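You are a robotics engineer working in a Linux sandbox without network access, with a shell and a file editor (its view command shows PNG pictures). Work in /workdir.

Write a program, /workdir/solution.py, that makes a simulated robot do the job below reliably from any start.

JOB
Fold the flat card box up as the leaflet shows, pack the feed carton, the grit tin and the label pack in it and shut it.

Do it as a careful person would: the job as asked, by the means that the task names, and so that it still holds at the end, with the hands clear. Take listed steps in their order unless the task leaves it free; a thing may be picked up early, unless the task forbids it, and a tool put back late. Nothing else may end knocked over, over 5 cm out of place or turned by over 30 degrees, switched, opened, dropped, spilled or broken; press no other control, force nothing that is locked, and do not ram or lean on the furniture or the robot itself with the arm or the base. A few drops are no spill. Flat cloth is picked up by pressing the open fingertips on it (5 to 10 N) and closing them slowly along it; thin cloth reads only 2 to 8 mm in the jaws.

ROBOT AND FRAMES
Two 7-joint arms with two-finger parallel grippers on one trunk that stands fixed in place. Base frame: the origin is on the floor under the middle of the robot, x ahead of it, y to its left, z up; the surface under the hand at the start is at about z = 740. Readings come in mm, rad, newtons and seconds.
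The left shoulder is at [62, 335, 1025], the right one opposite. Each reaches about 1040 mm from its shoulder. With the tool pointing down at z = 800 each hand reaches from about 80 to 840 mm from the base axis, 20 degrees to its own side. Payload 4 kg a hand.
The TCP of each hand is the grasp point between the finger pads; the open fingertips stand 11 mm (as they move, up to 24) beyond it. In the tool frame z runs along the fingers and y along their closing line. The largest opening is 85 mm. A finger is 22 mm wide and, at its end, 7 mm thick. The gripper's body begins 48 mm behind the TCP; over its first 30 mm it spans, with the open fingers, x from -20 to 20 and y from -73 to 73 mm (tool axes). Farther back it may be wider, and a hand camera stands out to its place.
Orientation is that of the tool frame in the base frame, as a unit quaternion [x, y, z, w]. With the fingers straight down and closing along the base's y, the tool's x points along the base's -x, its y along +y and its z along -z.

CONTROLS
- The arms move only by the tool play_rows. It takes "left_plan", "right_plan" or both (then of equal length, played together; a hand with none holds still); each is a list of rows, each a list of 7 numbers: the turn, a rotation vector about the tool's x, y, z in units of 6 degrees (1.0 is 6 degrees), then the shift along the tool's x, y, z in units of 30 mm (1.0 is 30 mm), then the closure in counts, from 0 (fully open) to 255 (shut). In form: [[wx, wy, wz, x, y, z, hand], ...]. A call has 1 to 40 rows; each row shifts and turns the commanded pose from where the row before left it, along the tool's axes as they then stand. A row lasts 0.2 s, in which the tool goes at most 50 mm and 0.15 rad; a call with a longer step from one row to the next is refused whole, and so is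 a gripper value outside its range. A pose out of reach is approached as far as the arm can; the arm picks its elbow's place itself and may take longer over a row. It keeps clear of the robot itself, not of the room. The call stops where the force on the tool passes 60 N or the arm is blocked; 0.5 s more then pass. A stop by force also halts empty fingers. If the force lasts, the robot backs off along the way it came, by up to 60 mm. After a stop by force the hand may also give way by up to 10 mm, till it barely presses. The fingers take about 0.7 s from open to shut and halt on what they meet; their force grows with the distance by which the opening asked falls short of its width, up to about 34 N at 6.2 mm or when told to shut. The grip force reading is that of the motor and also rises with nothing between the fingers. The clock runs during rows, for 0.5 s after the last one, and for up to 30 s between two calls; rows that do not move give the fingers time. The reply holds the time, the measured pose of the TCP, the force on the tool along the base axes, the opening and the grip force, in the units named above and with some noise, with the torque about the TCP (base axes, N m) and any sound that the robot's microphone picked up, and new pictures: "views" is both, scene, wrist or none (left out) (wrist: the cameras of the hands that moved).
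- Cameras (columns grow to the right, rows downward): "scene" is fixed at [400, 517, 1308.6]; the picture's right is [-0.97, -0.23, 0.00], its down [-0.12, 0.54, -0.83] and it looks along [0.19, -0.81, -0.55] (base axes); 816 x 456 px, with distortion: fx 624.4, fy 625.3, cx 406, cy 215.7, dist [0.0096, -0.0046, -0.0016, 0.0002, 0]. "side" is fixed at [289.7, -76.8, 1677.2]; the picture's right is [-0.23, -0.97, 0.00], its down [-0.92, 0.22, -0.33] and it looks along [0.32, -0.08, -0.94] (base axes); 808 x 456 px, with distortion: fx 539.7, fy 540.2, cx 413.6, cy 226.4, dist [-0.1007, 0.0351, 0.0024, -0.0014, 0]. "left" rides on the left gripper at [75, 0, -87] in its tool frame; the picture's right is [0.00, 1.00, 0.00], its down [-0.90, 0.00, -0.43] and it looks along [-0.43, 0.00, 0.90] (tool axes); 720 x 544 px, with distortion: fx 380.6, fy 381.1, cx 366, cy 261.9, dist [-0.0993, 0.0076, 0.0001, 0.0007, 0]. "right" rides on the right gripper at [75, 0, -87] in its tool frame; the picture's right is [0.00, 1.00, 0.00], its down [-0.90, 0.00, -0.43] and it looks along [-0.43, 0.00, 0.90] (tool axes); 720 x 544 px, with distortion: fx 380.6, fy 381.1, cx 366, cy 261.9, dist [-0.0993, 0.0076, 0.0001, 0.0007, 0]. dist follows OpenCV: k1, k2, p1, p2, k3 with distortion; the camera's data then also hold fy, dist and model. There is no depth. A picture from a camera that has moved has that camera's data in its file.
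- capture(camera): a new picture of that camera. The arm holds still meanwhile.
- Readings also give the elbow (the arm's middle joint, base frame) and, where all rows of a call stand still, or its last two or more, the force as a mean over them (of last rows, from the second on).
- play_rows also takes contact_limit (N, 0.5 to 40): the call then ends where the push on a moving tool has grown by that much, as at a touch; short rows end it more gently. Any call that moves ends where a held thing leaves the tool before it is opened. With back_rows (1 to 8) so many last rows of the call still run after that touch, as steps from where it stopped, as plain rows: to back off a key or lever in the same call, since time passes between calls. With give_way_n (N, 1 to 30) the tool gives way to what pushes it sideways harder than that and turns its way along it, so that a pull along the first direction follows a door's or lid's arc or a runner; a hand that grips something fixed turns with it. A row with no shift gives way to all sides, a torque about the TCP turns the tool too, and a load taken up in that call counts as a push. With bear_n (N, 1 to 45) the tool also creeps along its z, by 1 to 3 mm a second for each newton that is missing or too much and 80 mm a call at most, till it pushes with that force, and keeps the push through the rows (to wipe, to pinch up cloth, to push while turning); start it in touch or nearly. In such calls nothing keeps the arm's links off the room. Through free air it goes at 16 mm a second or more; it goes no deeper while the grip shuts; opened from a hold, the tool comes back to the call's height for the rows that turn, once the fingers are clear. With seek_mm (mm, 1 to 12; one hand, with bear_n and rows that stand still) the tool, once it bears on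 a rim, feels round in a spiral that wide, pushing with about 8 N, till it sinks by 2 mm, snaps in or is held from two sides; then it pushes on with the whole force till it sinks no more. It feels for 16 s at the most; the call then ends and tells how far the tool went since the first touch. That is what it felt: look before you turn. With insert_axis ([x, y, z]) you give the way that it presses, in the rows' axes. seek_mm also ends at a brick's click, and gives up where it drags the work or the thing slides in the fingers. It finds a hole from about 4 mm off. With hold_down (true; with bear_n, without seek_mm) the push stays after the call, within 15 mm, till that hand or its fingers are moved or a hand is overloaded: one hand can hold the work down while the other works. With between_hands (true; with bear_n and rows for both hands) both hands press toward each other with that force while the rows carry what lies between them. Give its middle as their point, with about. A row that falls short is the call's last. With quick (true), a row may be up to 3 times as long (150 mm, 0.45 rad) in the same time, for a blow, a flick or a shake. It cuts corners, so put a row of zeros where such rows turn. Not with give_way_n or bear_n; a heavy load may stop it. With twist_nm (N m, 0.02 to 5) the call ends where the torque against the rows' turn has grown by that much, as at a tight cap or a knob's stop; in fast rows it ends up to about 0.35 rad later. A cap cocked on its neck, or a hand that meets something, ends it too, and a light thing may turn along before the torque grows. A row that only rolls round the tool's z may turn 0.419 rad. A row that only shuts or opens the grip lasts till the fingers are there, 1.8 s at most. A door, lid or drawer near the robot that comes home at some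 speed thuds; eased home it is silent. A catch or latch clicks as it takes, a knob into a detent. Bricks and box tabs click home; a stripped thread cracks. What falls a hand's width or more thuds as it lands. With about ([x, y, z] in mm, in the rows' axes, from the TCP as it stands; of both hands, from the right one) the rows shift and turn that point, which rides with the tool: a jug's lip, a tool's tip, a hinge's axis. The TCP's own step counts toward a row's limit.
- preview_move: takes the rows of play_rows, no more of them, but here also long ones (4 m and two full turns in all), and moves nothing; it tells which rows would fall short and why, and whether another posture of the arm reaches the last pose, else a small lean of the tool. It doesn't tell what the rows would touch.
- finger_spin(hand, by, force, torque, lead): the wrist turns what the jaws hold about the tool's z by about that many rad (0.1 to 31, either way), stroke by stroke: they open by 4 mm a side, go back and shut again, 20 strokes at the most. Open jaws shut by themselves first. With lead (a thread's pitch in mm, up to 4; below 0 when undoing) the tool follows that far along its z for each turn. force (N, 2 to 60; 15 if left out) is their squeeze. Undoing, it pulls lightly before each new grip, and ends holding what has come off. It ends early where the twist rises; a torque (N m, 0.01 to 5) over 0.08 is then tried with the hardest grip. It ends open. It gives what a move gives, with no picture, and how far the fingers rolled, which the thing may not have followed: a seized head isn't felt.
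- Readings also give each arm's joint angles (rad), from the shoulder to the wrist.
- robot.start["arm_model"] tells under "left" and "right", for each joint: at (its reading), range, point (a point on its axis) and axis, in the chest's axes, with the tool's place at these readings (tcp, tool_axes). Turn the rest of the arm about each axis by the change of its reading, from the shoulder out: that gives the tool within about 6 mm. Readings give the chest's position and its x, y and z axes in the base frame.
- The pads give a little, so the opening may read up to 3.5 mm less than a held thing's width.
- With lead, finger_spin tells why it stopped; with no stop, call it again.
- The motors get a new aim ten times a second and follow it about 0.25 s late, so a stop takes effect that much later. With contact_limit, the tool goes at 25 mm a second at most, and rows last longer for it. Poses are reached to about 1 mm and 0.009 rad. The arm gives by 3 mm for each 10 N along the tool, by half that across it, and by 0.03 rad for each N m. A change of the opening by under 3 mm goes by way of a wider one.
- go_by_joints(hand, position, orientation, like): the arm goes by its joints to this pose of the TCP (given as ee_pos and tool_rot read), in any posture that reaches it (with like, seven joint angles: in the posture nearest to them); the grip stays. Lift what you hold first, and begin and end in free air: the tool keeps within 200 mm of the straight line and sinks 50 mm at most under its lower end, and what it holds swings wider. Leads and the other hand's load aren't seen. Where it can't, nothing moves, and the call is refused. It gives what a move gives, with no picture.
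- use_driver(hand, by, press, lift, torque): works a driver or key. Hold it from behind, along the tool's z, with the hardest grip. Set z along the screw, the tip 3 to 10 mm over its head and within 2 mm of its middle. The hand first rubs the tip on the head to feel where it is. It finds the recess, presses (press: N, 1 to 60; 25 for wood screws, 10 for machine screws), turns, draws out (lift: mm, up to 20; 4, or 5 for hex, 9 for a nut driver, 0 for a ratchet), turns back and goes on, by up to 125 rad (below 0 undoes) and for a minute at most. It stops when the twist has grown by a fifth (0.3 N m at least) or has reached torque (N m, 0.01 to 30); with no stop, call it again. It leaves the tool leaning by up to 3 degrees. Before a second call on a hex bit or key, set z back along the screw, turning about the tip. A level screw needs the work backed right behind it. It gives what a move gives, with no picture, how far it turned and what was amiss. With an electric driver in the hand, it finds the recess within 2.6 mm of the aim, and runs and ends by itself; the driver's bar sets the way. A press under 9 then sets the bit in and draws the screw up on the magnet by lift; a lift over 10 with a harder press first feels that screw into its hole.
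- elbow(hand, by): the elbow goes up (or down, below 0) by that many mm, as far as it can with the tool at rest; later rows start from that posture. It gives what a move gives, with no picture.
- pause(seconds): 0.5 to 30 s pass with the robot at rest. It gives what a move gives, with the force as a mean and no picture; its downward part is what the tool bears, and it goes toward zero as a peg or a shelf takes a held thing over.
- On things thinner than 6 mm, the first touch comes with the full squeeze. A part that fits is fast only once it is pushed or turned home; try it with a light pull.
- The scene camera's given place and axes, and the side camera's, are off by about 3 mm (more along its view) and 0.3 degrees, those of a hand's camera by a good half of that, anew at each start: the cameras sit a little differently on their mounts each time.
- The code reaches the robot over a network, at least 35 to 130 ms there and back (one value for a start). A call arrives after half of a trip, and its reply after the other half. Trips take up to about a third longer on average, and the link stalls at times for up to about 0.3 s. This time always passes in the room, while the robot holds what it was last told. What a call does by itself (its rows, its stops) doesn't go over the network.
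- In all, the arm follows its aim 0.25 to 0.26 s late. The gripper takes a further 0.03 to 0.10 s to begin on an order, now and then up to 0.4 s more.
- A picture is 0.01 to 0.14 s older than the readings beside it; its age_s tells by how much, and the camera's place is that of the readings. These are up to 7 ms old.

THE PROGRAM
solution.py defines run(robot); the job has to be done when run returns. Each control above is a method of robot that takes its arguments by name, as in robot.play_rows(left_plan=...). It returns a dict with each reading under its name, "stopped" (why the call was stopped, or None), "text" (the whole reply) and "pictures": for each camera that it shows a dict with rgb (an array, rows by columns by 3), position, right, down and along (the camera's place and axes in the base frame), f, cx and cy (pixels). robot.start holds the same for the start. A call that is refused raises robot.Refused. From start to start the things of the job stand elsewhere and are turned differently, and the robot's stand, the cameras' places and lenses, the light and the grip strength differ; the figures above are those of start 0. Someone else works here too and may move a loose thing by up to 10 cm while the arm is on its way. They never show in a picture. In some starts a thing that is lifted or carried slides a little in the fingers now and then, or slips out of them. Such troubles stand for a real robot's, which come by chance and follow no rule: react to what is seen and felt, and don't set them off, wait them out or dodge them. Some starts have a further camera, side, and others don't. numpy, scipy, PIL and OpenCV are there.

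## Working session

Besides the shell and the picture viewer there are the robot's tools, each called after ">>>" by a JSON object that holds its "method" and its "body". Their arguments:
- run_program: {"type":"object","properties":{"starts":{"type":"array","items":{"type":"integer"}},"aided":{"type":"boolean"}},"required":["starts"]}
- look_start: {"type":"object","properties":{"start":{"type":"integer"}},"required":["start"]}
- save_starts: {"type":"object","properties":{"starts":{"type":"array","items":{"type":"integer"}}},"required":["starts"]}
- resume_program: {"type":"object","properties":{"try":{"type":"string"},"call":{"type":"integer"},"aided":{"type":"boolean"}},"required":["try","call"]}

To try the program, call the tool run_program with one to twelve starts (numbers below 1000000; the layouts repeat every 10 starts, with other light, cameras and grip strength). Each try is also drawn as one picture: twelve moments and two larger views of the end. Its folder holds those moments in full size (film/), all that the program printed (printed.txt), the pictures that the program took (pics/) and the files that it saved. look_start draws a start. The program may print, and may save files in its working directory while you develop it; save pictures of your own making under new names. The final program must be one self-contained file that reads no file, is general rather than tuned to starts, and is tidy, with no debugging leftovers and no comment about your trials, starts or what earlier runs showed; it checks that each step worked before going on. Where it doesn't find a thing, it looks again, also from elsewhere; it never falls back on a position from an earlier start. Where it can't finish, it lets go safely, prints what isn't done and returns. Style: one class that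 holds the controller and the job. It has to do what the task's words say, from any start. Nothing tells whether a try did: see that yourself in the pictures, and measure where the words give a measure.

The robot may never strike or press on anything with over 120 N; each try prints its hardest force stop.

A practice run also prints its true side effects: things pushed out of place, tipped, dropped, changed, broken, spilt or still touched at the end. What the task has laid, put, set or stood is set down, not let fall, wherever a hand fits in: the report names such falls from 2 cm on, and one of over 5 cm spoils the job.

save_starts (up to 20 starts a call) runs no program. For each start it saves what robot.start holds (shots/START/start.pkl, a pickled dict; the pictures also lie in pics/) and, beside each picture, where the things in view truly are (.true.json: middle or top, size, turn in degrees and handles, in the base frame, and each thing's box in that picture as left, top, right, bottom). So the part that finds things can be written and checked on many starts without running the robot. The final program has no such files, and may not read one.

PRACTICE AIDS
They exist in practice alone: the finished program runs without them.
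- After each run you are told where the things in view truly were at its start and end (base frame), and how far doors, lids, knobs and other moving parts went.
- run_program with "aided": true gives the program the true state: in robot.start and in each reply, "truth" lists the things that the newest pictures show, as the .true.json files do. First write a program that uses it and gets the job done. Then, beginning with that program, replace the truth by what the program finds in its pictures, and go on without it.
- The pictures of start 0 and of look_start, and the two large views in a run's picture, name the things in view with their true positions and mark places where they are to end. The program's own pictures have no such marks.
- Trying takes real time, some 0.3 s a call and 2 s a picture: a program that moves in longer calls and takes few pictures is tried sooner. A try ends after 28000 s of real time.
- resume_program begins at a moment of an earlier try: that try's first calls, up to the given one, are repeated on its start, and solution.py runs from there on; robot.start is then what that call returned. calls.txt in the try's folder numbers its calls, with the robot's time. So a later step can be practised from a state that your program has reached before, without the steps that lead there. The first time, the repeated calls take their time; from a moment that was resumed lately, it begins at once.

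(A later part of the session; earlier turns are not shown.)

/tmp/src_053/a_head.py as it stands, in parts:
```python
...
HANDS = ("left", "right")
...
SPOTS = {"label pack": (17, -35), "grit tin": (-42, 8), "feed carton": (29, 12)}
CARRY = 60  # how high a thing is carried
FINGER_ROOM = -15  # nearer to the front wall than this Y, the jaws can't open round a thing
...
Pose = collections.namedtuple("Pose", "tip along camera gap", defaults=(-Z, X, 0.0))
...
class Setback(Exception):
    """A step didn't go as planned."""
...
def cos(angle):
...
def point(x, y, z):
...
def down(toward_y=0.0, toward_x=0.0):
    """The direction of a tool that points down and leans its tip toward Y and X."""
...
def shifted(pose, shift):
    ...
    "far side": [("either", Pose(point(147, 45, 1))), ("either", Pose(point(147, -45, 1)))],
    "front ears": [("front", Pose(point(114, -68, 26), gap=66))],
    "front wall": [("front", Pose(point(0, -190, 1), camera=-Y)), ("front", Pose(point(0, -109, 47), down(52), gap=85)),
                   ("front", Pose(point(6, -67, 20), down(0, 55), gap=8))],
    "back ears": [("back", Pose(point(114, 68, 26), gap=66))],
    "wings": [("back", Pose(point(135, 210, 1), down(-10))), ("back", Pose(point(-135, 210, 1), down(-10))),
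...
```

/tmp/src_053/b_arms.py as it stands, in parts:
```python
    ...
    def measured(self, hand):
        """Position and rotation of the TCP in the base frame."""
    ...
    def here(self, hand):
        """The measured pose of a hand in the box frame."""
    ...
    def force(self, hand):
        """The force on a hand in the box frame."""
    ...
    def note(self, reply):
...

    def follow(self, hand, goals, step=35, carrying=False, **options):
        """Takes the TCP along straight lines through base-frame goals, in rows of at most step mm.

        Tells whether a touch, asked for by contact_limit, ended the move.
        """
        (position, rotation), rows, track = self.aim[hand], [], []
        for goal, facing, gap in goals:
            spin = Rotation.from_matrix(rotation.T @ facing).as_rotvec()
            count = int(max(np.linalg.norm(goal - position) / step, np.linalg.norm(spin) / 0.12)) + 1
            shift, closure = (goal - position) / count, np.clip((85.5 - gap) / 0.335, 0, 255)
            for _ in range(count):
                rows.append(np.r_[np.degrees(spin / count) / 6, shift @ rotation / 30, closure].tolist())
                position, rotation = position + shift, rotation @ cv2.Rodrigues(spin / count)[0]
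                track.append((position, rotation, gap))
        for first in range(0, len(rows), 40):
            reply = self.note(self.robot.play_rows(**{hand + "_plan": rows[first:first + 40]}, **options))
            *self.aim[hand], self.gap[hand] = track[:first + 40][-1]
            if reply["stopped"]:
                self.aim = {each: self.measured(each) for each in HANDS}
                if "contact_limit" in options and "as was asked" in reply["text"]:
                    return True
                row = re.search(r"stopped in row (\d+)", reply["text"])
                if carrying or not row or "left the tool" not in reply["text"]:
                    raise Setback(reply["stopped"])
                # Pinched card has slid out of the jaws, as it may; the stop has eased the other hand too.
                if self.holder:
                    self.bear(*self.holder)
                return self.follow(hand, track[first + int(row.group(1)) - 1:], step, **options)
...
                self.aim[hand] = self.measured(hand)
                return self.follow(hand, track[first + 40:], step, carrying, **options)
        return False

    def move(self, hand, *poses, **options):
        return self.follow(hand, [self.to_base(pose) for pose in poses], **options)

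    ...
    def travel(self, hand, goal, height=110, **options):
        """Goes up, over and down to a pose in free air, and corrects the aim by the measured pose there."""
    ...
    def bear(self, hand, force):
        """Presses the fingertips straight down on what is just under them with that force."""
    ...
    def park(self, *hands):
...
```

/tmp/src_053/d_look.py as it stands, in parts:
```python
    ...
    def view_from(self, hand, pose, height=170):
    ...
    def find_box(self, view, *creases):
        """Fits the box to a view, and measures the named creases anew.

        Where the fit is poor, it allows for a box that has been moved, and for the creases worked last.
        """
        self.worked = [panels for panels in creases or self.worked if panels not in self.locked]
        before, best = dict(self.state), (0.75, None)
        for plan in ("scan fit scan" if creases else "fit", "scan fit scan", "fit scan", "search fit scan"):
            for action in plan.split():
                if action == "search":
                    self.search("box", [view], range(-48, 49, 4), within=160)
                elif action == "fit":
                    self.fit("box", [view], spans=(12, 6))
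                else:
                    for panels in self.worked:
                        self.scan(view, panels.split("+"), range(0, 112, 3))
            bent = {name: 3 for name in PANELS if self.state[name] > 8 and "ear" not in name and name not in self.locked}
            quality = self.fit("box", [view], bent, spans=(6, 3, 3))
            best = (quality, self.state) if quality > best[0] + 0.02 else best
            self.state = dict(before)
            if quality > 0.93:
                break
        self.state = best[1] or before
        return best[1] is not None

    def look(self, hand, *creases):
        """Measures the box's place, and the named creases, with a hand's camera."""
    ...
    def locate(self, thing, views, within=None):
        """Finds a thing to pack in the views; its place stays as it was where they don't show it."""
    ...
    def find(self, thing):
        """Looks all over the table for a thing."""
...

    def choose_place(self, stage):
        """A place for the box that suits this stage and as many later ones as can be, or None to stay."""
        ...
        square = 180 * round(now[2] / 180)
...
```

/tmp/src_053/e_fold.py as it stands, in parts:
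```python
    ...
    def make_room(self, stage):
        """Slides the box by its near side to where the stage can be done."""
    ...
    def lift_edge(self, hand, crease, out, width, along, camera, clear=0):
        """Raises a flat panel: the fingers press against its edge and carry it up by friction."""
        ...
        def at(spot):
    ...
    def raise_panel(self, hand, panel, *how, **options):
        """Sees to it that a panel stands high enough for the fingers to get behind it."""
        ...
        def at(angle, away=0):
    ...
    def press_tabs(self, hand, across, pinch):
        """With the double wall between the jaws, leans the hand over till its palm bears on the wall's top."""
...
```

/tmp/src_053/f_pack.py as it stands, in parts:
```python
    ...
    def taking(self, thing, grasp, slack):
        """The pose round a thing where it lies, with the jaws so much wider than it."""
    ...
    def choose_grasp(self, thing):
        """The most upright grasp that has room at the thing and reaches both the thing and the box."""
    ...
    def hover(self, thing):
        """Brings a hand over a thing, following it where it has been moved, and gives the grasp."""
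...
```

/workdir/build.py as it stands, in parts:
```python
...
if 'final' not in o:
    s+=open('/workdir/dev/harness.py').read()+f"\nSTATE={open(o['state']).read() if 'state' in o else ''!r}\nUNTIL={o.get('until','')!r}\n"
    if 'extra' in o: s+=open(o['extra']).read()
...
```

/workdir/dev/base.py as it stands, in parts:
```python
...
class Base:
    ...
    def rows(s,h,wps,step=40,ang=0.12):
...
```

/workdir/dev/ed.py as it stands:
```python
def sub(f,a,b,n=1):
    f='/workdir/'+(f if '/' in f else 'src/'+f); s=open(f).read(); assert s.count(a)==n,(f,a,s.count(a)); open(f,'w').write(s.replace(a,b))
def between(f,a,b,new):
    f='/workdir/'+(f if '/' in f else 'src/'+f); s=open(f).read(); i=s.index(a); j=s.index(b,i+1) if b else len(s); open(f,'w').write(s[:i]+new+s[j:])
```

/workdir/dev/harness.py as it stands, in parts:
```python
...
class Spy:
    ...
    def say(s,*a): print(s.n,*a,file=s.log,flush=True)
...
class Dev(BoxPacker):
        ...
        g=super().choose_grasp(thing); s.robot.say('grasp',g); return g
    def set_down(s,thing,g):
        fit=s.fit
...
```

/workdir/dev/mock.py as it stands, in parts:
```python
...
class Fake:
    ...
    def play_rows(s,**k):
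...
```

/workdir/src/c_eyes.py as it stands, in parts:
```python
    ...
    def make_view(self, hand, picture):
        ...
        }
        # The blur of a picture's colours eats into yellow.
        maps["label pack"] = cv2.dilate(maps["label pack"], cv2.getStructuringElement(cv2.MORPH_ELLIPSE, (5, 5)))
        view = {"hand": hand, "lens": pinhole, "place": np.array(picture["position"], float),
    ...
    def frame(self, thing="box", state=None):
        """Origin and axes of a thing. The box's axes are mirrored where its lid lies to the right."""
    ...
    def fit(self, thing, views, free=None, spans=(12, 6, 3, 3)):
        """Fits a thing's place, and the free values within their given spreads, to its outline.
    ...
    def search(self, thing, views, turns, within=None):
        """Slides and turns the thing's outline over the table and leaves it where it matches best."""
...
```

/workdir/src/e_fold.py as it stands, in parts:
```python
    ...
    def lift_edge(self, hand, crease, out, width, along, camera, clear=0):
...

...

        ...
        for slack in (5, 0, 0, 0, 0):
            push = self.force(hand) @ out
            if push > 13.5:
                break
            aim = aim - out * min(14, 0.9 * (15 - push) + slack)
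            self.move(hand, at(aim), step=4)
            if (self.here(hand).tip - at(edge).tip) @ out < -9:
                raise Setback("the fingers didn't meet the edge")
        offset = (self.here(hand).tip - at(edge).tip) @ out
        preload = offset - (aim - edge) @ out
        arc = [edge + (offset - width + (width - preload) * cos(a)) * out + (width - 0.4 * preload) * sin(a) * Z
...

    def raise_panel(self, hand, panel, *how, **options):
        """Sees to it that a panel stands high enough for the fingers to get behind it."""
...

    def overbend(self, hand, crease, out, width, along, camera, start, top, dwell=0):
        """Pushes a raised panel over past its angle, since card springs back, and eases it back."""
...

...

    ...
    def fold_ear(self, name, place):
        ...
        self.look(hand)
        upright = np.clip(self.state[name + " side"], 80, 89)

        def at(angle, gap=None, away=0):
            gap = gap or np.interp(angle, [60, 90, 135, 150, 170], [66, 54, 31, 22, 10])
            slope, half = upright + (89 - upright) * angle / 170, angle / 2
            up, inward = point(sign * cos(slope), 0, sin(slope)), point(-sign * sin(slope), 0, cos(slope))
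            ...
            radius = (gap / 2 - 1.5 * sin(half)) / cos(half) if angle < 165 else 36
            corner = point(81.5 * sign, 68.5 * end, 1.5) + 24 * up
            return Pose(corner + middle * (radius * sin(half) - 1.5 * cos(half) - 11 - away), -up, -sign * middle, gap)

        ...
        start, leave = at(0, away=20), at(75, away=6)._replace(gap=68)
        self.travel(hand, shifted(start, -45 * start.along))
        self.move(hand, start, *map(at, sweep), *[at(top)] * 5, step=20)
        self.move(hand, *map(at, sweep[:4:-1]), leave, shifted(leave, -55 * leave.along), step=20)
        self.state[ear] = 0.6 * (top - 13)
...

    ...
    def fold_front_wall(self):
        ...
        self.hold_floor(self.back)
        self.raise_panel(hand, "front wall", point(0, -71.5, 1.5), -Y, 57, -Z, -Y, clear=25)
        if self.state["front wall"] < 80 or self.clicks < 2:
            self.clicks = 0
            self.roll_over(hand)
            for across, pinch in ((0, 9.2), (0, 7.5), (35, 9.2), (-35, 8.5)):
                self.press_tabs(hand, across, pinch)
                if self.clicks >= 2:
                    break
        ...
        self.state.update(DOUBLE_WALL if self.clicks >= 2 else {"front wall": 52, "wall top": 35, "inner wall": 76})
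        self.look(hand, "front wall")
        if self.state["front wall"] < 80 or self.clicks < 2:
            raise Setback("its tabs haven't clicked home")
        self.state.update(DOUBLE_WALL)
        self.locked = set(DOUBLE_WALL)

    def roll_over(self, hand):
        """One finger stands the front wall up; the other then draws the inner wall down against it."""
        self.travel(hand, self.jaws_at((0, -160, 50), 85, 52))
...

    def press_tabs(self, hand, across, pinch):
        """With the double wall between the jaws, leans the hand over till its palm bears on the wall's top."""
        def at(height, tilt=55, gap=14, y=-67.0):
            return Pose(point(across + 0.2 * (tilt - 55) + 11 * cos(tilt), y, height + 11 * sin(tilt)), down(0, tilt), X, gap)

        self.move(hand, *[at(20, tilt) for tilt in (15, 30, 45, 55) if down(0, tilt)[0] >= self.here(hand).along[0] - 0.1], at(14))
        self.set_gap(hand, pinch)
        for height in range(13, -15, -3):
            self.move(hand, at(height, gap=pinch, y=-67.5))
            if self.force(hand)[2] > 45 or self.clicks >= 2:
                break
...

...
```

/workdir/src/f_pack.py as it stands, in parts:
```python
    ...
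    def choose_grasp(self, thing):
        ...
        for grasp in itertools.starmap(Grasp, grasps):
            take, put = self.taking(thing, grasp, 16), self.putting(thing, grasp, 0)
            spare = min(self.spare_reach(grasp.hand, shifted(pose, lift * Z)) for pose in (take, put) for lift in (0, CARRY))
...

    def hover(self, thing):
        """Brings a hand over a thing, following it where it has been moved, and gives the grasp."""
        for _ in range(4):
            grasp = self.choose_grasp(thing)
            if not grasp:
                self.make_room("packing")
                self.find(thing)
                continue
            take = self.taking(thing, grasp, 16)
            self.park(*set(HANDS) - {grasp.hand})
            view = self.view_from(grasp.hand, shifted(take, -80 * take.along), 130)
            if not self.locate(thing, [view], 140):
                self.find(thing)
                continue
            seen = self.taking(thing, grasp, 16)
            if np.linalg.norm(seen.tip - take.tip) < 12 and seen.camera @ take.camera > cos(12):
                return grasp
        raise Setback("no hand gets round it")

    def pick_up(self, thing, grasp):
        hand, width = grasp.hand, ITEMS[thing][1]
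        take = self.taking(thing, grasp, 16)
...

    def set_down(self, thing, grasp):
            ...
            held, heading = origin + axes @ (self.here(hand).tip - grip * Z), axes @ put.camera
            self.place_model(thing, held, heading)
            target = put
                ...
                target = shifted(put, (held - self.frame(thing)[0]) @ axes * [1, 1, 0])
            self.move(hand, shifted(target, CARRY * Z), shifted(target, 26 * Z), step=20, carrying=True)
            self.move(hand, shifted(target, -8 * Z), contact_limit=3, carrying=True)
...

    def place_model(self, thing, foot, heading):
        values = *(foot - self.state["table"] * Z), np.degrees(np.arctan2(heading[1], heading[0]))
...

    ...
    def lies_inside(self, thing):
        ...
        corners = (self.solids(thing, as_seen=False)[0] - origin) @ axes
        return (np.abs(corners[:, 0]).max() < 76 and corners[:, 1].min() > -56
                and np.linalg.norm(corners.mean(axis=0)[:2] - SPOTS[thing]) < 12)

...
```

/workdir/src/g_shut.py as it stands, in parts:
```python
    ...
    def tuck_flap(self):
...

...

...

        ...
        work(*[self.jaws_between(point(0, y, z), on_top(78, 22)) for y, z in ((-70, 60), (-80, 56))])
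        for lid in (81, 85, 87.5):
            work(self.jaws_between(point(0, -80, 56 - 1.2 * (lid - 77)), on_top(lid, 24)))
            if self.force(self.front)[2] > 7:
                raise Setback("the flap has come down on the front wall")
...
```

```bash
cd /workdir; cat > /tmp/e.py <<'E'
exec(open('dev/ed.py').read())
# follow
between('b_arms.py','    def follow(self','    def move(self','''    def follow(self, hand, goals, step=35, carrying=False, **options):
        """Takes the TCP along straight lines through base-frame goals, in rows of at most step mm.

        A goal out of reach is passed over. Tells whether a touch, asked for by contact_limit, ended the move.
        """
        (position, rotation), rows, track = self.aim[hand], [], []
        for index, (goal, facing, gap) in enumerate(goals):
            spin = Rotation.from_matrix(rotation.T @ facing).as_rotvec()
            count = int(max(np.linalg.norm(goal - position) / step, np.linalg.norm(spin) / 0.12)) + 1
            shift, closure = (goal - position) / count, np.clip((85.5 - gap) / 0.335, 0, 255)
            for _ in range(count):
                rows.append(np.r_[np.degrees(spin / count) / 6, shift @ rotation / 30, closure].tolist())
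                position, rotation = position + shift, rotation @ cv2.Rodrigues(spin / count)[0]
                track.append((position, rotation, gap, index))
        for first in range(0, len(rows), 40):
            reply = self.note(self.robot.play_rows(**{hand + "_plan": rows[first:first + 40]}, **options))
            last = re.search(r"(?:stopped in|as the arm can:) row (\\d+)", reply["text"])
            *self.aim[hand], self.gap[hand], index = track[:first + (int(last.group(1)) if last else 40)][-1]
            if reply["stopped"]:
                self.aim = {each: self.measured(each) for each in HANDS}
                if "contact_limit" in options and "as was asked" in reply["text"]:
                    return True
                if carrying or "left the tool" not in reply["text"]:
                    raise Setback(reply["stopped"])
                # Pinched card has slid out of the jaws, as it may; the stop has eased the other hand too.
                if self.holder:
                    self.bear(*self.holder)
                return self.follow(hand, goals[index:], step, **options)
            if last:
                if any(float(short) > 3 for short in re.findall(r"short by ([\\d.]+) mm", reply["text"])):
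                    self.aim[hand] = self.measured(hand)
                return self.follow(hand, goals[index + 1:], step, carrying, **options)
        return False

''')
# lifting
sub('e_fold.py','''            push = self.force(hand) @ out
            if push > 13.5:
                break
            aim = aim - out * min(14, 0.9 * (15 - push) + slack)
            self.move(hand, at(aim), step=4)
            if (self.here(hand).tip - at(edge).tip) @ out < -9:
                raise Setback("the fingers didn't meet the edge")
        offset = (self.here(hand).tip - at(edge).tip) @ out
''','''            push, offset = self.force(hand) @ out, (self.here(hand).tip - at(edge).tip) @ out
            if push > 13.5 or offset < -6:
                break
            aim = aim - out * min(14, 0.9 * (15 - push) + slack)
            self.move(hand, at(aim), step=4)
        offset = (self.here(hand).tip - at(edge).tip) @ out
''')
between('e_fold.py','    def raise_panel(self','    def overbend','''    def raise_panel(self, hand, panel, *how):
        """Lifts a panel's edge, unless it is seen to stand high enough for the fingers to get behind it."""
        self.look(hand, panel)
        if self.state[panel] < 40:
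            self.lift_edge(hand, *how)
            self.state[panel] = 25

''')
sub('e_fold.py','''        self.raise_panel(hand, "front wall", point(0, -71.5, 1.5), -Y, 57, -Z, -Y, clear=25)
''','''        self.look(hand, "front wall")
        if self.state["front wall"] < 14:
            self.lift_edge(hand, point(0, -71.5, 1.5), -Y, 57, -Z, -Y, clear=25)
            self.state["front wall"] = 25
            self.look(hand, "front wall")
        if self.state["front wall"] < 14:
            raise Setback("it lies too flat")
''')
sub('e_fold.py','''            for across, pinch in ((0, 9.2), (0, 7.5), (35, 9.2), (-35, 8.5)):
                self.press_tabs(hand, across, pinch)
''','''            for pinch in (8, 7.5, 8.6):
                self.press_tabs(hand, pinch)
''')
sub('e_fold.py','def press_tabs(self, hand, across, pinch):','def press_tabs(self, hand, pinch):')
sub('e_fold.py','point(across + 0.2 * (tilt - 55)','point(0.2 * (tilt - 55)')
sub('e_fold.py','for tilt in (15, 30, 45, 55) if down(0, tilt)[0] >= self.here(hand).along[0] - 0.1]','for tilt in (15, 30, 45, 55)]')
sub('e_fold.py','for height in range(13, -15, -3):','for height in (11, 7, 3, *range(0, -16, -2)):')
sub('e_fold.py','self.force(hand)[2] > 45 or','self.force(hand)[2] > 48 or')
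# ears
sub('e_fold.py','''        upright = np.clip(self.state[name + " side"], 80, 89)
''','')
sub('e_fold.py','upright + (89 - upright) * angle / 170','84 + 5 * angle / 170')
sub('e_fold.py','point(81.5 * sign, 68.5 * end, 1.5) + 24 * up','point(81.5 * sign, 68.5 * end, 1.5) + 16 * up')
sub('e_fold.py','''        self.travel(hand, shifted(start, -45 * start.along))
        self.move(hand, start, *map(at, sweep), *[at(top)] * 5, step=20)
''','''        self.travel(hand, shifted(start, -53 * start.along))
        self.move(hand, start, step=20)
        if self.move(hand, *map(at, sweep[:7]), contact_limit=7):
            self.move(hand, start, start, start, step=15)
            raise Setback("it catches on the wall")
        self.move(hand, *map(at, sweep[7:]), *[at(top)] * 5, step=20)
''')
sub('e_fold.py','shifted(leave, -55 * leave.along)','shifted(leave, -63 * leave.along)')
sub('a_head.py','Pose(point(114, -68, 26), gap=66)','Pose(point(116, -68, 16), down(0, -4), gap=66)')
sub('a_head.py','Pose(point(114, 68, 26), gap=66)','Pose(point(116, 68, 16), down(0, -4), gap=66)')
# find_box
sub('d_look.py','''for plan in ("scan fit scan" if creases else "fit", "scan fit scan", "fit scan", "search fit scan"):''','''for plan in ("fit", "scan fit scan fit scan", "fit fit scan", "search fit scan")[bool(creases):]:''')
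# label glare
sub('c_eyes.py','''        # The blur of a picture's colours eats into yellow.
''','''        # Glare pales yellow, and the blur of a picture's colours eats into it.
        _, patches = cv2.connectedComponents((lit & (warm > 0.45)).astype(np.uint8))
        share = np.bincount(patches.ravel(), maps["label pack"].ravel() > 0.5) / np.bincount(patches.ravel())
        maps["label pack"][(share[patches] > 0.2) & (patches > 0)] = 1
''')
# hover, slack
between('f_pack.py','    def hover(self','    def pick_up','''    def hover(self, thing):
        """Brings a hand over a thing, following it where it has been moved, and gives the grasp."""
        just_found = False
        for _ in range(5):
            grasp = self.choose_grasp(thing)
            if not grasp:
                self.make_room("packing")
            else:
                take = self.taking(thing, grasp, SLACK)
                self.park(*set(HANDS) - {grasp.hand})
                view = self.view_from(grasp.hand, shifted(take, -80 * take.along), 130)
                if self.locate(thing, [view], 140) or just_found:
                    seen, just_found = self.taking(thing, grasp, SLACK), False
                    if np.linalg.norm(seen.tip - take.tip) < 12 and seen.camera @ take.camera > cos(12):
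                        return grasp
                    continue
            self.find(thing)
            just_found = True
        raise Setback("no hand gets round it")

''')
s=open('src/f_pack.py').read().replace('grasp, 16)','grasp, SLACK)'); open('src/f_pack.py','w').write(s)
sub('a_head.py','CARRY = 60 ','SLACK = 13  # how much wider than a thing the jaws come down round it\nCARRY = 60 ')
between('f_pack.py','            self.place_model(thing, held, heading)','            self.move(hand, shifted(target, CARRY * Z), shifted(target, 26','''            target = shifted(put, -self.seat(thing, self.view(hand), held, heading) @ axes)
''')
sub('f_pack.py','''    def place_model(self''','''    def seat(self, thing, view, foot, heading):
        """How far the held thing sits from where it should in the jaws, as far as a view shows."""
        best, offset = 0.5, np.zeros(3)
        for slip in (0, -9, 9, -18, 18):
            self.place_model(thing, foot + slip * heading, heading)
            quality = self.fit(thing, [view], spans=(24, 12, 6, 3))
            if quality > best + 0.05:
                best, offset = quality, self.frame(thing)[0] - foot
        return offset

    def place_model(self''')
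sub('f_pack.py','np.abs(corners[:, 0]).max() < 76 and corners[:, 1].min() > -56','np.abs(corners[:, 0]).max() < 74 and corners[:, 1].min() > -58')
# lid
sub('g_shut.py','for lid in (81, 85, 87.5):','for lid in (81, 85, 88, 90.5):')
sub('g_shut.py','if self.force(self.front)[2] > 7:','if lid < 90 and self.force(self.front)[2] > 7:')
between('dev/harness.py','    def set_down','    def choose_place','''    def seat(s,*a):
        o=super().seat(*a); s.robot.say('inhand',o@s.frame()[1]); return o
''')
sub('dev/harness.py',"PEEK=('pinch_low','press_tabs','raise_lid','swing_lid_over','tuck_flap','work','set_down','push_to_spot')","PEEK=('set_down',)")
E
python3 /tmp/e.py; python3 build.py; python3 dev/locs.py 053;  timeout 550 python3 dev/mock.py 0 2 7 2>&1 | tail -30
```

```text
1356 lines
053_start0 231 label pack True [0.69] [0.4 0.2] 2.6
053_start1 223 label pack True [0.57] [0.1 0.9] -2.6
053_start1 307 feed carton True [1.0] [ 0.4 -4.3] -1.7
053_start1 312 feed carton True [0.94] [ 0.7 -4.1] -2.3
053_start1 314 feed carton True [0.71] [ 0.3 -1.5] -0.0
053_start1 316 feed carton True [0.74] [ 0.2 -1.2] 0.3
053_start1 325 feed carton True [0.67] [-0.  -1.6] -0.3
053_start3 244 label pack True [0.58] [1.1 2.5] 0.3
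053_start3 253 label pack True [0.6] [1.2 1.3] 3.0
053_start3 255 label pack True [0.6] [0.7 2. ] 2.8
053_start4 220 label pack True [0.57] [0.2 0.3] -3.4
053_start5 257 label pack True [0.62] [1.8 0.1] 2.8
053_start6 290 label pack True [0.6] [ 1.9 -1.4] 2.8
053_start8 241 label pack True [0.57] [0.5 0.5] -2.8
053_start9 239 label pack True [0.63] [0.8 1.1] 2.8
053_start9 302 feed carton True [1.0] [-0.7 -4.2] 2.5
('label pack', False) 11 ok 11.0 minq 0.57 maxerr [1.9 2.5 3.4]
('label pack', True) 9 ok 9.0 minq 0.82 maxerr [1.4 3.  4.4]
('grit tin', False) 9 ok 9.0 minq 1.0 maxerr [1.2 0.8 0. ]
('grit tin', True) 9 ok 9.0 minq 1.0 maxerr [1.7 1.  0. ]
('feed carton', False) 17 ok 17.0 minq 0.9 maxerr [1.2 1.5 1.7]
('feed carton', True) 14 ok 14.0 minq 0.67 maxerr [1.3 4.3 4.4]
   folding the far back ear {'left': [380.0, 726.0]}
      label pack Grasp(hand='right', spin=180, pitch=0, roll=0) [ 112.3 -156.1    1.5]
      grit tin Grasp(hand='right', spin=30, pitch=0, roll=0) [168.2  -6.8   1.5]
      feed carton Grasp(hand='left', spin=0, pitch=0, roll=0) [177.1 160.8   1.5]
   packing the feed carton {'left': [380.0, 733.0]}
      place lid [ 440. -154.  342.] 0.1
   raising the lid {'right': [240.0, 506.0]}
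   shutting the lid {'right': [246.0, 422.0]}
The box is folded, packed and shut.
   calls 207 t 528
layout 2
      place far side [550. -70. 198.] 0.1
   folding the far side {'right': [454.0, 725.0]}
   folding the far wing {'right': [491.0, 727.0]}
      label pack Grasp(hand='left', spin=180, pitch=-15, roll=20) [302.2  -6.   11.2]
   packing the label pack {'left': [378.0, 741.0]}
      grit tin Grasp(hand='left', spin=0, pitch=5, roll=0) [ 291.3 -169.4    2.5]
      feed carton Grasp(hand='left', spin=180, pitch=0, roll=0) [ 186.7 -187.     1.5]
   shutting the lid {'right': [491.0, 724.0]}
The box is folded, packed and shut.
   calls 204 t 522
layout 7
      place far side [ 550. -112.  198.] 0.2
   folding the far wing {'right': [503.0, 726.0]}
      label pack Grasp(hand='left', spin=0, pitch=0, roll=12) [ 303.6 -140.8    5.7]
      grit tin Grasp(hand='right', spin=15, pitch=10, roll=0) [222.9  45.9   3.4]
      feed carton Grasp(hand='left', spin=0, pitch=0, roll=0) [ 224.  -232.5    1.5]
   shutting the lid {'right': [503.0, 741.0]}
The box is folded, packed and shut.
   calls 204 t 518
```

```bash
cd /workdir; cat > /tmp/e.py <<'E'
exec(open('dev/ed.py').read())
sub('c_eyes.py','''        maps["label pack"][(share[patches] > 0.2) & (patches > 0)] = 1
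''','''        paled = ((share[patches] > 0.2) & (patches > 0)).astype(np.uint8)
        maps["label pack"][cv2.erode(paled, np.ones((9, 9), np.uint8)) > 0] = 1
''')
E
python3 /tmp/e.py; python3 dev/locs.py 053 | grep label; grep -h "locate label.*True" runs/053_start*/log.txt | awk '{print $6}' | tr '\n' ' '
```

```text
('label pack', False) 11 ok 11.0 minq 0.86 maxerr [1.3 2.4 1.1]
('label pack', True) 9 ok 9.0 minq 0.82 maxerr [1.4 3.  4.4]
q1.00 q0.69 q0.90 q1.00 q0.66 q0.92 q1.00 q1.00 q0.96 q1.00 q1.00 q1.00 q1.00 q0.92 q1.00 q0.99 q0.86 q1.00 q0.71 q1.00 q1.00 q0.80 q1.00 q1.00 q0.94 q0.87 q0.64 q1.00 q0.68 q0.62 
```

```bash
cd /workdir; ls; ls runs/053_start1/pics/00[78]*.png runs/053_start2/pics/00[78]*.png; ls *.png /tmp/*leaf* dev/ 2>/dev/null | tr '\n' ' '
```

```text
build.py
dev
keep
pics
runs
shots
solution.py
src
start0
tab.py
runs/053_start1/pics/007_left.png
runs/053_start1/pics/008_right.png
runs/053_start2/pics/007_left.png
runs/053_start2/pics/008_right.png
dev/: base.py col.py e1.py e10.py e11.py e12.py e13.py e14.py e15.py e16.py e17.py e18.py e19.py e2.py e20.py e21.py e22.py e23.py e24.py e25.py e26.py e27.py e28.py e29.py e3.py e30.py e31.py e32.py e33.py e34.py e35.py e36.py e37.py e4.py e5.py e6.py e7.py e8.py e9.py ed.py harness.py locs.py mock.py mont.py p1.py p2.py p3.py qs.py top.py top2.py tv.py vis.py 
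```

```bash
cd /workdir; ls; wc -l src/*.py; cat build.py; cat src/a_head.py
```

```text
build.py
dev
keep
pics
runs
shots
solution.py
src
start0
tab.py
  188 src/a_head.py
  133 src/b_arms.py
  226 src/c_eyes.py
  202 src/d_look.py
  260 src/e_fold.py
  144 src/f_pack.py
   81 src/g_shut.py
   35 src/h_job.py
 1269 total
import sys,glob
# build.py [final] [state=path] [until=name] [extra=file]
o=dict(a.split('=',1) if '=' in a else (a,1) for a in sys.argv[1:])
s=''.join(open(f).read() for f in sorted(glob.glob('/workdir/src/*.py')))
if 'final' not in o:
    s+=open('/workdir/dev/harness.py').read()+f"\nSTATE={open(o['state']).read() if 'state' in o else ''!r}\nUNTIL={o.get('until','')!r}\n"
    if 'extra' in o: s+=open(o['extra']).read()
open('/workdir/solution.py','w').write(s); compile(s,'solution.py','exec'); print(len(s.split('\n')),'lines')
"""Folds a flat card mailer box, packs three things in it and shuts it, with two arms.

Box frame (mm): origin on the table under the middle of the box floor, X across the blank away
from the robot, Y along it toward the lid, Z up. Angles are in degrees. The "front" hand is the
one on the side of the front wall, the "back" hand the one on the side of the lid.
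"""
import collections
import itertools
import re

import cv2
import numpy as np
from scipy.spatial.transform import Rotation

X, Y, Z = np.eye(3)
HANDS = ("left", "right")
SHOULDERS = {"left": np.array([62.0, 335.0, 1025.0]), "right": np.array([62.0, -335.0, 1025.0])}
POSTURE = [0.2, 0.5, -0.48, 1.9, 0.1, 0.7, 0.0]
TIP_TO_WRIST = 333.0
SHORTEST_ARM, LONGEST_ARM = 265.0, 720.0  # from shoulder to wrist
NEAREST_WRIST = 250.0
GIVE = np.array([0.85, 0.85, 0.35])  # mm per newton at the fingertips, along the tool's axes
MOST_STRAIN = 33.0  # an arm that gives by much more counts as blocked
CARD = 3.0
WALL_TOP = 52.0

# Length, width and height of the things to pack, and where in the box each is to lie.
ITEMS = {"label pack": (100, 26, 18), "grit tin": (50, 50, 18), "feed carton": (75, 36, 18)}
SPOTS = {"label pack": (17, -35), "grit tin": (-42, 8), "feed carton": (29, 12)}
SLACK = 13  # how much wider than a thing the jaws come down round it
CARRY = 60  # how high a thing is carried
FINGER_ROOM = -15  # nearer to the front wall than this Y, the jaws can't open round a thing

# Places from which a hand's camera looks over the table: ahead of the robot and to the hand's side.
OVERLOOKS = ((484, 200), (540, 330), (400, 130))

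# The part of the room that is mapped from above: least x and y, size and cell.
MAP_CORNER = np.array([200.0, -760.0])
MAP_SIZE = np.array([840.0, 1320.0])
CELL = 2.0

# A hand's pose in the box frame: the middle between the fingertips, the way the fingers point,
# the side the camera is on, and the opening.
Pose = collections.namedtuple("Pose", "tip along camera gap", defaults=(-Z, X, 0.0))

# How a thing is taken: the hand, its turn from the thing's length, and its leans along and across that.
Grasp = collections.namedtuple("Grasp", "hand spin pitch roll")


class Setback(Exception):
    """A step didn't go as planned."""


def sin(angle):
    return np.sin(np.radians(angle))


def cos(angle):
    return np.cos(np.radians(angle))


def point(x, y, z):
    return np.array([x, y, z], float)


def unit(vector):
    return np.asarray(vector, float) / np.linalg.norm(vector)


def turn(axis, angle):
    return cv2.Rodrigues(unit(axis) * np.radians(angle))[0]


def down(toward_y=0.0, toward_x=0.0):
    """The direction of a tool that points down and leans its tip toward Y and X."""
    return point(sin(toward_x), sin(toward_y) * cos(toward_x), -cos(toward_y) * cos(toward_x))


def ray(angle):
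    """The direction in the Y-Z plane that rises by the angle from Y."""
    return point(0, cos(angle), sin(angle))


def tool_axes(along, camera):
    """The rotation of a tool that points along one direction and has its camera toward another."""
    along = unit(along)
    camera = unit(camera - along * (camera @ along))
    return np.column_stack([camera, np.cross(along, camera), along])


def shifted(pose, shift):
    return pose._replace(tip=pose.tip + shift)


def fingertip_reach(gap):
    """How far the fingertips stand beyond the TCP at an opening."""
    return np.sqrt(57.5 ** 2 - (gap / 2 - 5.7) ** 2) - 33.6


def gripper_points(pose):
    """Points on the outside of fingers, gripper body, camera and wrist at a pose."""
    back = np.arange(0, 81, 5)
    thick = np.interp(back, [0, 45, 80], [11, 14, 20])
    wide = np.interp(back, [0, 45, 80], [pose.gap / 2 + 7, pose.gap / 2 + 28, max(62, pose.gap / 2 + 33)])
    local = [(i * x, j * y, -z) for x, y, z in zip(thick, wide, back) for i in (-1, 1) for j in (-1, 1)]
    local += [(x, y, -z) for x, z in ((65, 106), (100, 110), (100, 139), (-56, 110), (82, 166)) for y in (-22, 22)]
    local += [(0, y, -166) for y in (-48, 48)]
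    return pose.tip + np.array(local) @ tool_axes(pose.along, pose.camera).T


def on_lid(wall, lid, distance, flap=None):
    """A point on the outside of the lid, so far from its crease, and the outward normal there.

    With an angle for the flap, the point lies on the flap.
    """
    crease, slope = point(0, 71.5, CARD / 2) + 49 * ray(wall), wall + lid
    if flap is not None:
        crease, slope = crease + 133 * ray(slope), slope + flap
    return crease + distance * ray(slope) + CARD / 2 * ray(slope - 90), ray(slope - 90)


def blank_panels():
    """The panels of the blank: parent, a point of the crease, the way to the free edge, outline."""
    def across(*rows):
        return list(rows) + [(-x, y) for x, y in rows[::-1]]

    panels = {
        "floor": (None, None, None, across((81.5, -71.5), (81.5, 71.5))),
        "front wall": ("floor", -71.5 * Y, -Y, across((82.5, -71.5), (82.5, -120.5))),
        "wall top": ("front wall", -120.5 * Y, -Y, across((78, -120.5), (78, -127))),
        "inner wall": ("wall top", -127 * Y, -Y, across((78, -127), (76, -173.5))),
        "back wall": ("floor", 71.5 * Y, Y, across((81.5, 71.5), (81.5, 120.5))),
        "lid": ("back wall", 120.5 * Y, Y, across((77, 120.5), (77, 253.5))),
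        "flap": ("lid", 253.5 * Y, Y, across((72, 253.5), (60, 294.5))),
    }
    for name, sign in (("near", -1), ("far", 1)):
        out, side = sign * X, name + " side"
        for part, parent, crease, way, outline in (
                ("side", "floor", 81.5 * out, out, [(81.5, -68.5), (130, -68.5), (130, 68.5), (81.5, 68.5)]),
                ("front ear", side, -68.5 * Y, -Y,
                 [(84.5, -68.5), (128, -68.5), (128, -107.5), (118, -127.5), (84.5, -127.5)]),
                ("back ear", side, 68.5 * Y, Y, [(84.5, 68.5), (128, 68.5), (128, 104), (118, 124), (84.5, 124)]),
                ("tab", "inner wall", None, None, [(28, -173), (61, -173), (60, -176.5), (29, -176.5)]),
                ("wing", "lid", 77 * out, out,
                 [(77, 128), (85, 129), (95, 135), (102, 143), (110, 156), (118, 172), (118, 232), (77, 247)])):
            panels[f"{name} {part}"] = (parent, crease, way, [(sign * x, y) for x, y in outline])
    return panels


PANELS = blank_panels()

# The creases that the tabs of the inner wall hold fast, and their angles then.
DOUBLE_WALL = {"front wall": 90, "wall top": 85, "inner wall": 95, "near side": 90, "far side": 90,
               "near front ear": 90, "far front ear": 90}

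# For each stage, the outermost poses that the box's place has to leave room and reach for.
STAGE_POSES = {
    "far side": [("either", Pose(point(147, 45, 1))), ("either", Pose(point(147, -45, 1)))],
    "front ears": [("front", Pose(point(116, -68, 16), down(0, -4), gap=66))],
    "front wall": [("front", Pose(point(0, -190, 1), camera=-Y)), ("front", Pose(point(0, -109, 47), down(52), gap=85)),
                   ("front", Pose(point(6, -67, 20), down(0, 55), gap=8))],
    "back ears": [("back", Pose(point(116, 68, 16), down(0, -4), gap=66))],
    "wings": [("back", Pose(point(135, 210, 1), down(-10))), ("back", Pose(point(-135, 210, 1), down(-10))),
              ("back", Pose(point(0, 311, 1), camera=Y)), ("front", Pose(point(0, 160, 6), down(22)))],
    "lid": [("back", Pose(point(0, 213, 27), down(-60))), ("back", Pose(point(0, 95, 198), down(24))),
            ("front", Pose(point(0, -66, 56), down(62)))],
    "packing": [("front", Pose(point(30, 12, 60))), ("back", Pose(point(20, -15, 60)))],
}


class BoxPacker:
    """The controller of both arms, the eyes and the job."""

    def __init__(self, robot):
        self.robot, self.reading = robot, robot.start
        self.aim = {hand: self.measured(hand) for hand in HANDS}
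        self.gap = dict.fromkeys(HANDS, 85.0)
        self.holder = None
        self.clicks = 0
        self.mirror, self.front, self.back = 1, "right", "left"
        self.table_colour = {hand: [-0.17, -0.06, 170] for hand in HANDS}
        self.ground = self.relief = None
        self.found, self.locked, self.worked = set(), set(), []
        # All that is measured: the table's height, the creases' angles, each hand camera's error
        # on its mount, and the places of the things.
        self.state = {"table": 740.0, **dict.fromkeys(PANELS, 0.0),
                      **dict.fromkeys(itertools.product(HANDS, range(6)), 0.0),
                      **dict.fromkeys(itertools.product(["box", *ITEMS], ("x", "y", "z", "yaw")), 0.0)}
```

```bash
cd /workdir; cat src/b_arms.py
```

```text
    # ------------------------------------------------------------------ arms

    def measured(self, hand):
        """Position and rotation of the TCP in the base frame."""
        return (np.array(self.reading[hand + "_ee_pos"], float),
                Rotation.from_quat(self.reading[hand + "_tool_rot"]).as_matrix())

    def here(self, hand):
        """The measured pose of a hand in the box frame."""
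        (origin, axes), (position, rotation) = self.frame(), self.measured(hand)
        tip = position + rotation[:, 2] * fingertip_reach(self.gap[hand])
        return Pose((tip - origin) @ axes, rotation[:, 2] @ axes, rotation[:, 0] @ axes, self.gap[hand])

    def force(self, hand):
        """The force on a hand in the box frame."""
        return np.array(self.reading[hand + "_force"]) @ self.frame()[1]

    def to_base(self, pose, state=None):
        """A pose as the TCP's position and rotation in the base frame, and the opening."""
        origin, axes = self.frame("box", state)
        rotation = tool_axes(axes @ pose.along, axes @ pose.camera)
        return origin + axes @ pose.tip - rotation[:, 2] * fingertip_reach(pose.gap), rotation, pose.gap

    def note(self, reply):
        self.reading = reply
        self.clicks += sum(line.count("click") for line in reply["text"].splitlines() if "heard" in line)
        return reply

    def follow(self, hand, goals, step=35, carrying=False, **options):
        """Takes the TCP along straight lines through base-frame goals, in rows of at most step mm.

        A goal out of reach is passed over. Tells whether a touch, asked for by contact_limit, ended the move.
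        """
        (position, rotation), rows, track = self.aim[hand], [], []
        for index, (goal, facing, gap) in enumerate(goals):
            spin = Rotation.from_matrix(rotation.T @ facing).as_rotvec()
            count = int(max(np.linalg.norm(goal - position) / step, np.linalg.norm(spin) / 0.12)) + 1
            shift, closure = (goal - position) / count, np.clip((85.5 - gap) / 0.335, 0, 255)
            for _ in range(count):
                rows.append(np.r_[np.degrees(spin / count) / 6, shift @ rotation / 30, closure].tolist())
                position, rotation = position + shift, rotation @ cv2.Rodrigues(spin / count)[0]
                track.append((position, rotation, gap, index))
        for first in range(0, len(rows), 40):
            reply = self.note(self.robot.play_rows(**{hand + "_plan": rows[first:first + 40]}, **options))
            last = re.search(r"(?:stopped in|as the arm can:) row (\d+)", reply["text"])
            *self.aim[hand], self.gap[hand], index = track[:first + (int(last.group(1)) if last else 40)][-1]
            if reply["stopped"]:
                self.aim = {each: self.measured(each) for each in HANDS}
                if "contact_limit" in options and "as was asked" in reply["text"]:
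                    return True
                if carrying or "left the tool" not in reply["text"]:
                    raise Setback(reply["stopped"])
                # Pinched card has slid out of the jaws, as it may; the stop has eased the other hand too.
                if self.holder:
                    self.bear(*self.holder)
                return self.follow(hand, goals[index:], step, **options)
            if last:
                if any(float(short) > 3 for short in re.findall(r"short by ([\d.]+) mm", reply["text"])):
                    self.aim[hand] = self.measured(hand)
                return self.follow(hand, goals[index + 1:], step, carrying, **options)
        return False

    def move(self, hand, *poses, **options):
        return self.follow(hand, [self.to_base(pose) for pose in poses], **options)

    def set_gap(self, hand, gap):
        self.follow(hand, [(*self.aim[hand], gap)] * 3)

    def travel(self, hand, goal, height=110, **options):
        """Goes up, over and down to a pose in free air, and corrects the aim by the measured pose there."""
        over = [shifted(pose, max(0, height - pose.tip[2]) * Z) for pose in (self.here(hand), goal)]
        self.move(hand, *over, goal, goal, **options)
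        (aim, rotation), (position, facing) = self.aim[hand], self.measured(hand)
        share = 1 if np.linalg.norm(position - aim) > 4 else 0.25
        spin = Rotation.from_matrix(rotation.T @ facing).as_rotvec()
        self.aim[hand] = aim + share * (position - aim), rotation @ cv2.Rodrigues(share * spin)[0]

    def bear(self, hand, force):
        """Presses the fingertips straight down on what is just under them with that force."""
        axes = self.frame()[1]
        for _ in range(8):
            felt, (aim, rotation), position = self.force(hand), self.aim[hand], self.measured(hand)[0]
            shift = 3 * Z if felt[2] < 2 else rotation @ (GIVE * (axes @ (force * Z - felt) @ rotation))
            strain = aim - shift - position
            goal = position + strain * min(1, MOST_STRAIN / np.linalg.norm(strain))
            if np.linalg.norm(force * Z - felt) < 2 + 0.1 * force or np.linalg.norm(goal - aim) < 1:
                break
            self.follow(hand, [(goal, rotation, 0)], step=6)
        if self.force(hand)[2] < 0.6 * force:
            raise Setback("nothing to bear on")

    def hold(self, hand, spot, lean, force):
        """Holds the box down at a spot, with shut fingers that lean their tips toward Y."""
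        pose = Pose(spot + 7 * abs(sin(lean)) * Z, down(lean))
        self.travel(hand, shifted(pose, 15 * Z))
        self.move(hand, shifted(pose, -2 * Z), step=6)
        self.holder = hand, force
        self.bear(hand, force)
        if abs(self.here(hand).tip[2] - pose.tip[2]) > 6:
            raise Setback("the holding hand isn't on the card")

    def let_go(self):
        """Eases the holding hand without dragging the box, and lifts it off."""
        if self.holder:
            hand, self.holder = self.holder[0], None
            self.move(hand, self.here(hand), shifted(self.here(hand), 20 * Z), step=8)

    def lookout(self, hand):
        """The pose over its own end of the box where a hand waits, and from where it sees the box."""
        y, lean = (-170, 18) if hand == self.front else (250, -18)
        return Pose(point(-68, y, 195), down(lean, 19))

    def park(self, *hands):
        for hand in hands:
            if np.linalg.norm(self.here(hand).tip - self.lookout(hand).tip) > 25:
                self.travel(hand, self.lookout(hand), 170)

    def retreat(self):
        """Takes both hands off the box, from wherever they are."""
        if self.ground is None:
            return
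        self.let_go()
        for hand in sorted(HANDS, key=lambda each: -self.here(each).tip[2]):
            here = self.here(hand)
            if self.reading[hand + "_finger_gap"] > 1.5 and here.tip[2] < 150:
                here = here._replace(gap=min(85, self.reading[hand + "_finger_gap"] + 10))
            try:
                self.move(hand, here, here, here, shifted(here, -30 * here.along), step=12)
                self.park(hand)
            except Setback as setback:
                print(f"The {hand} hand was stopped on its way out: {setback}")
```

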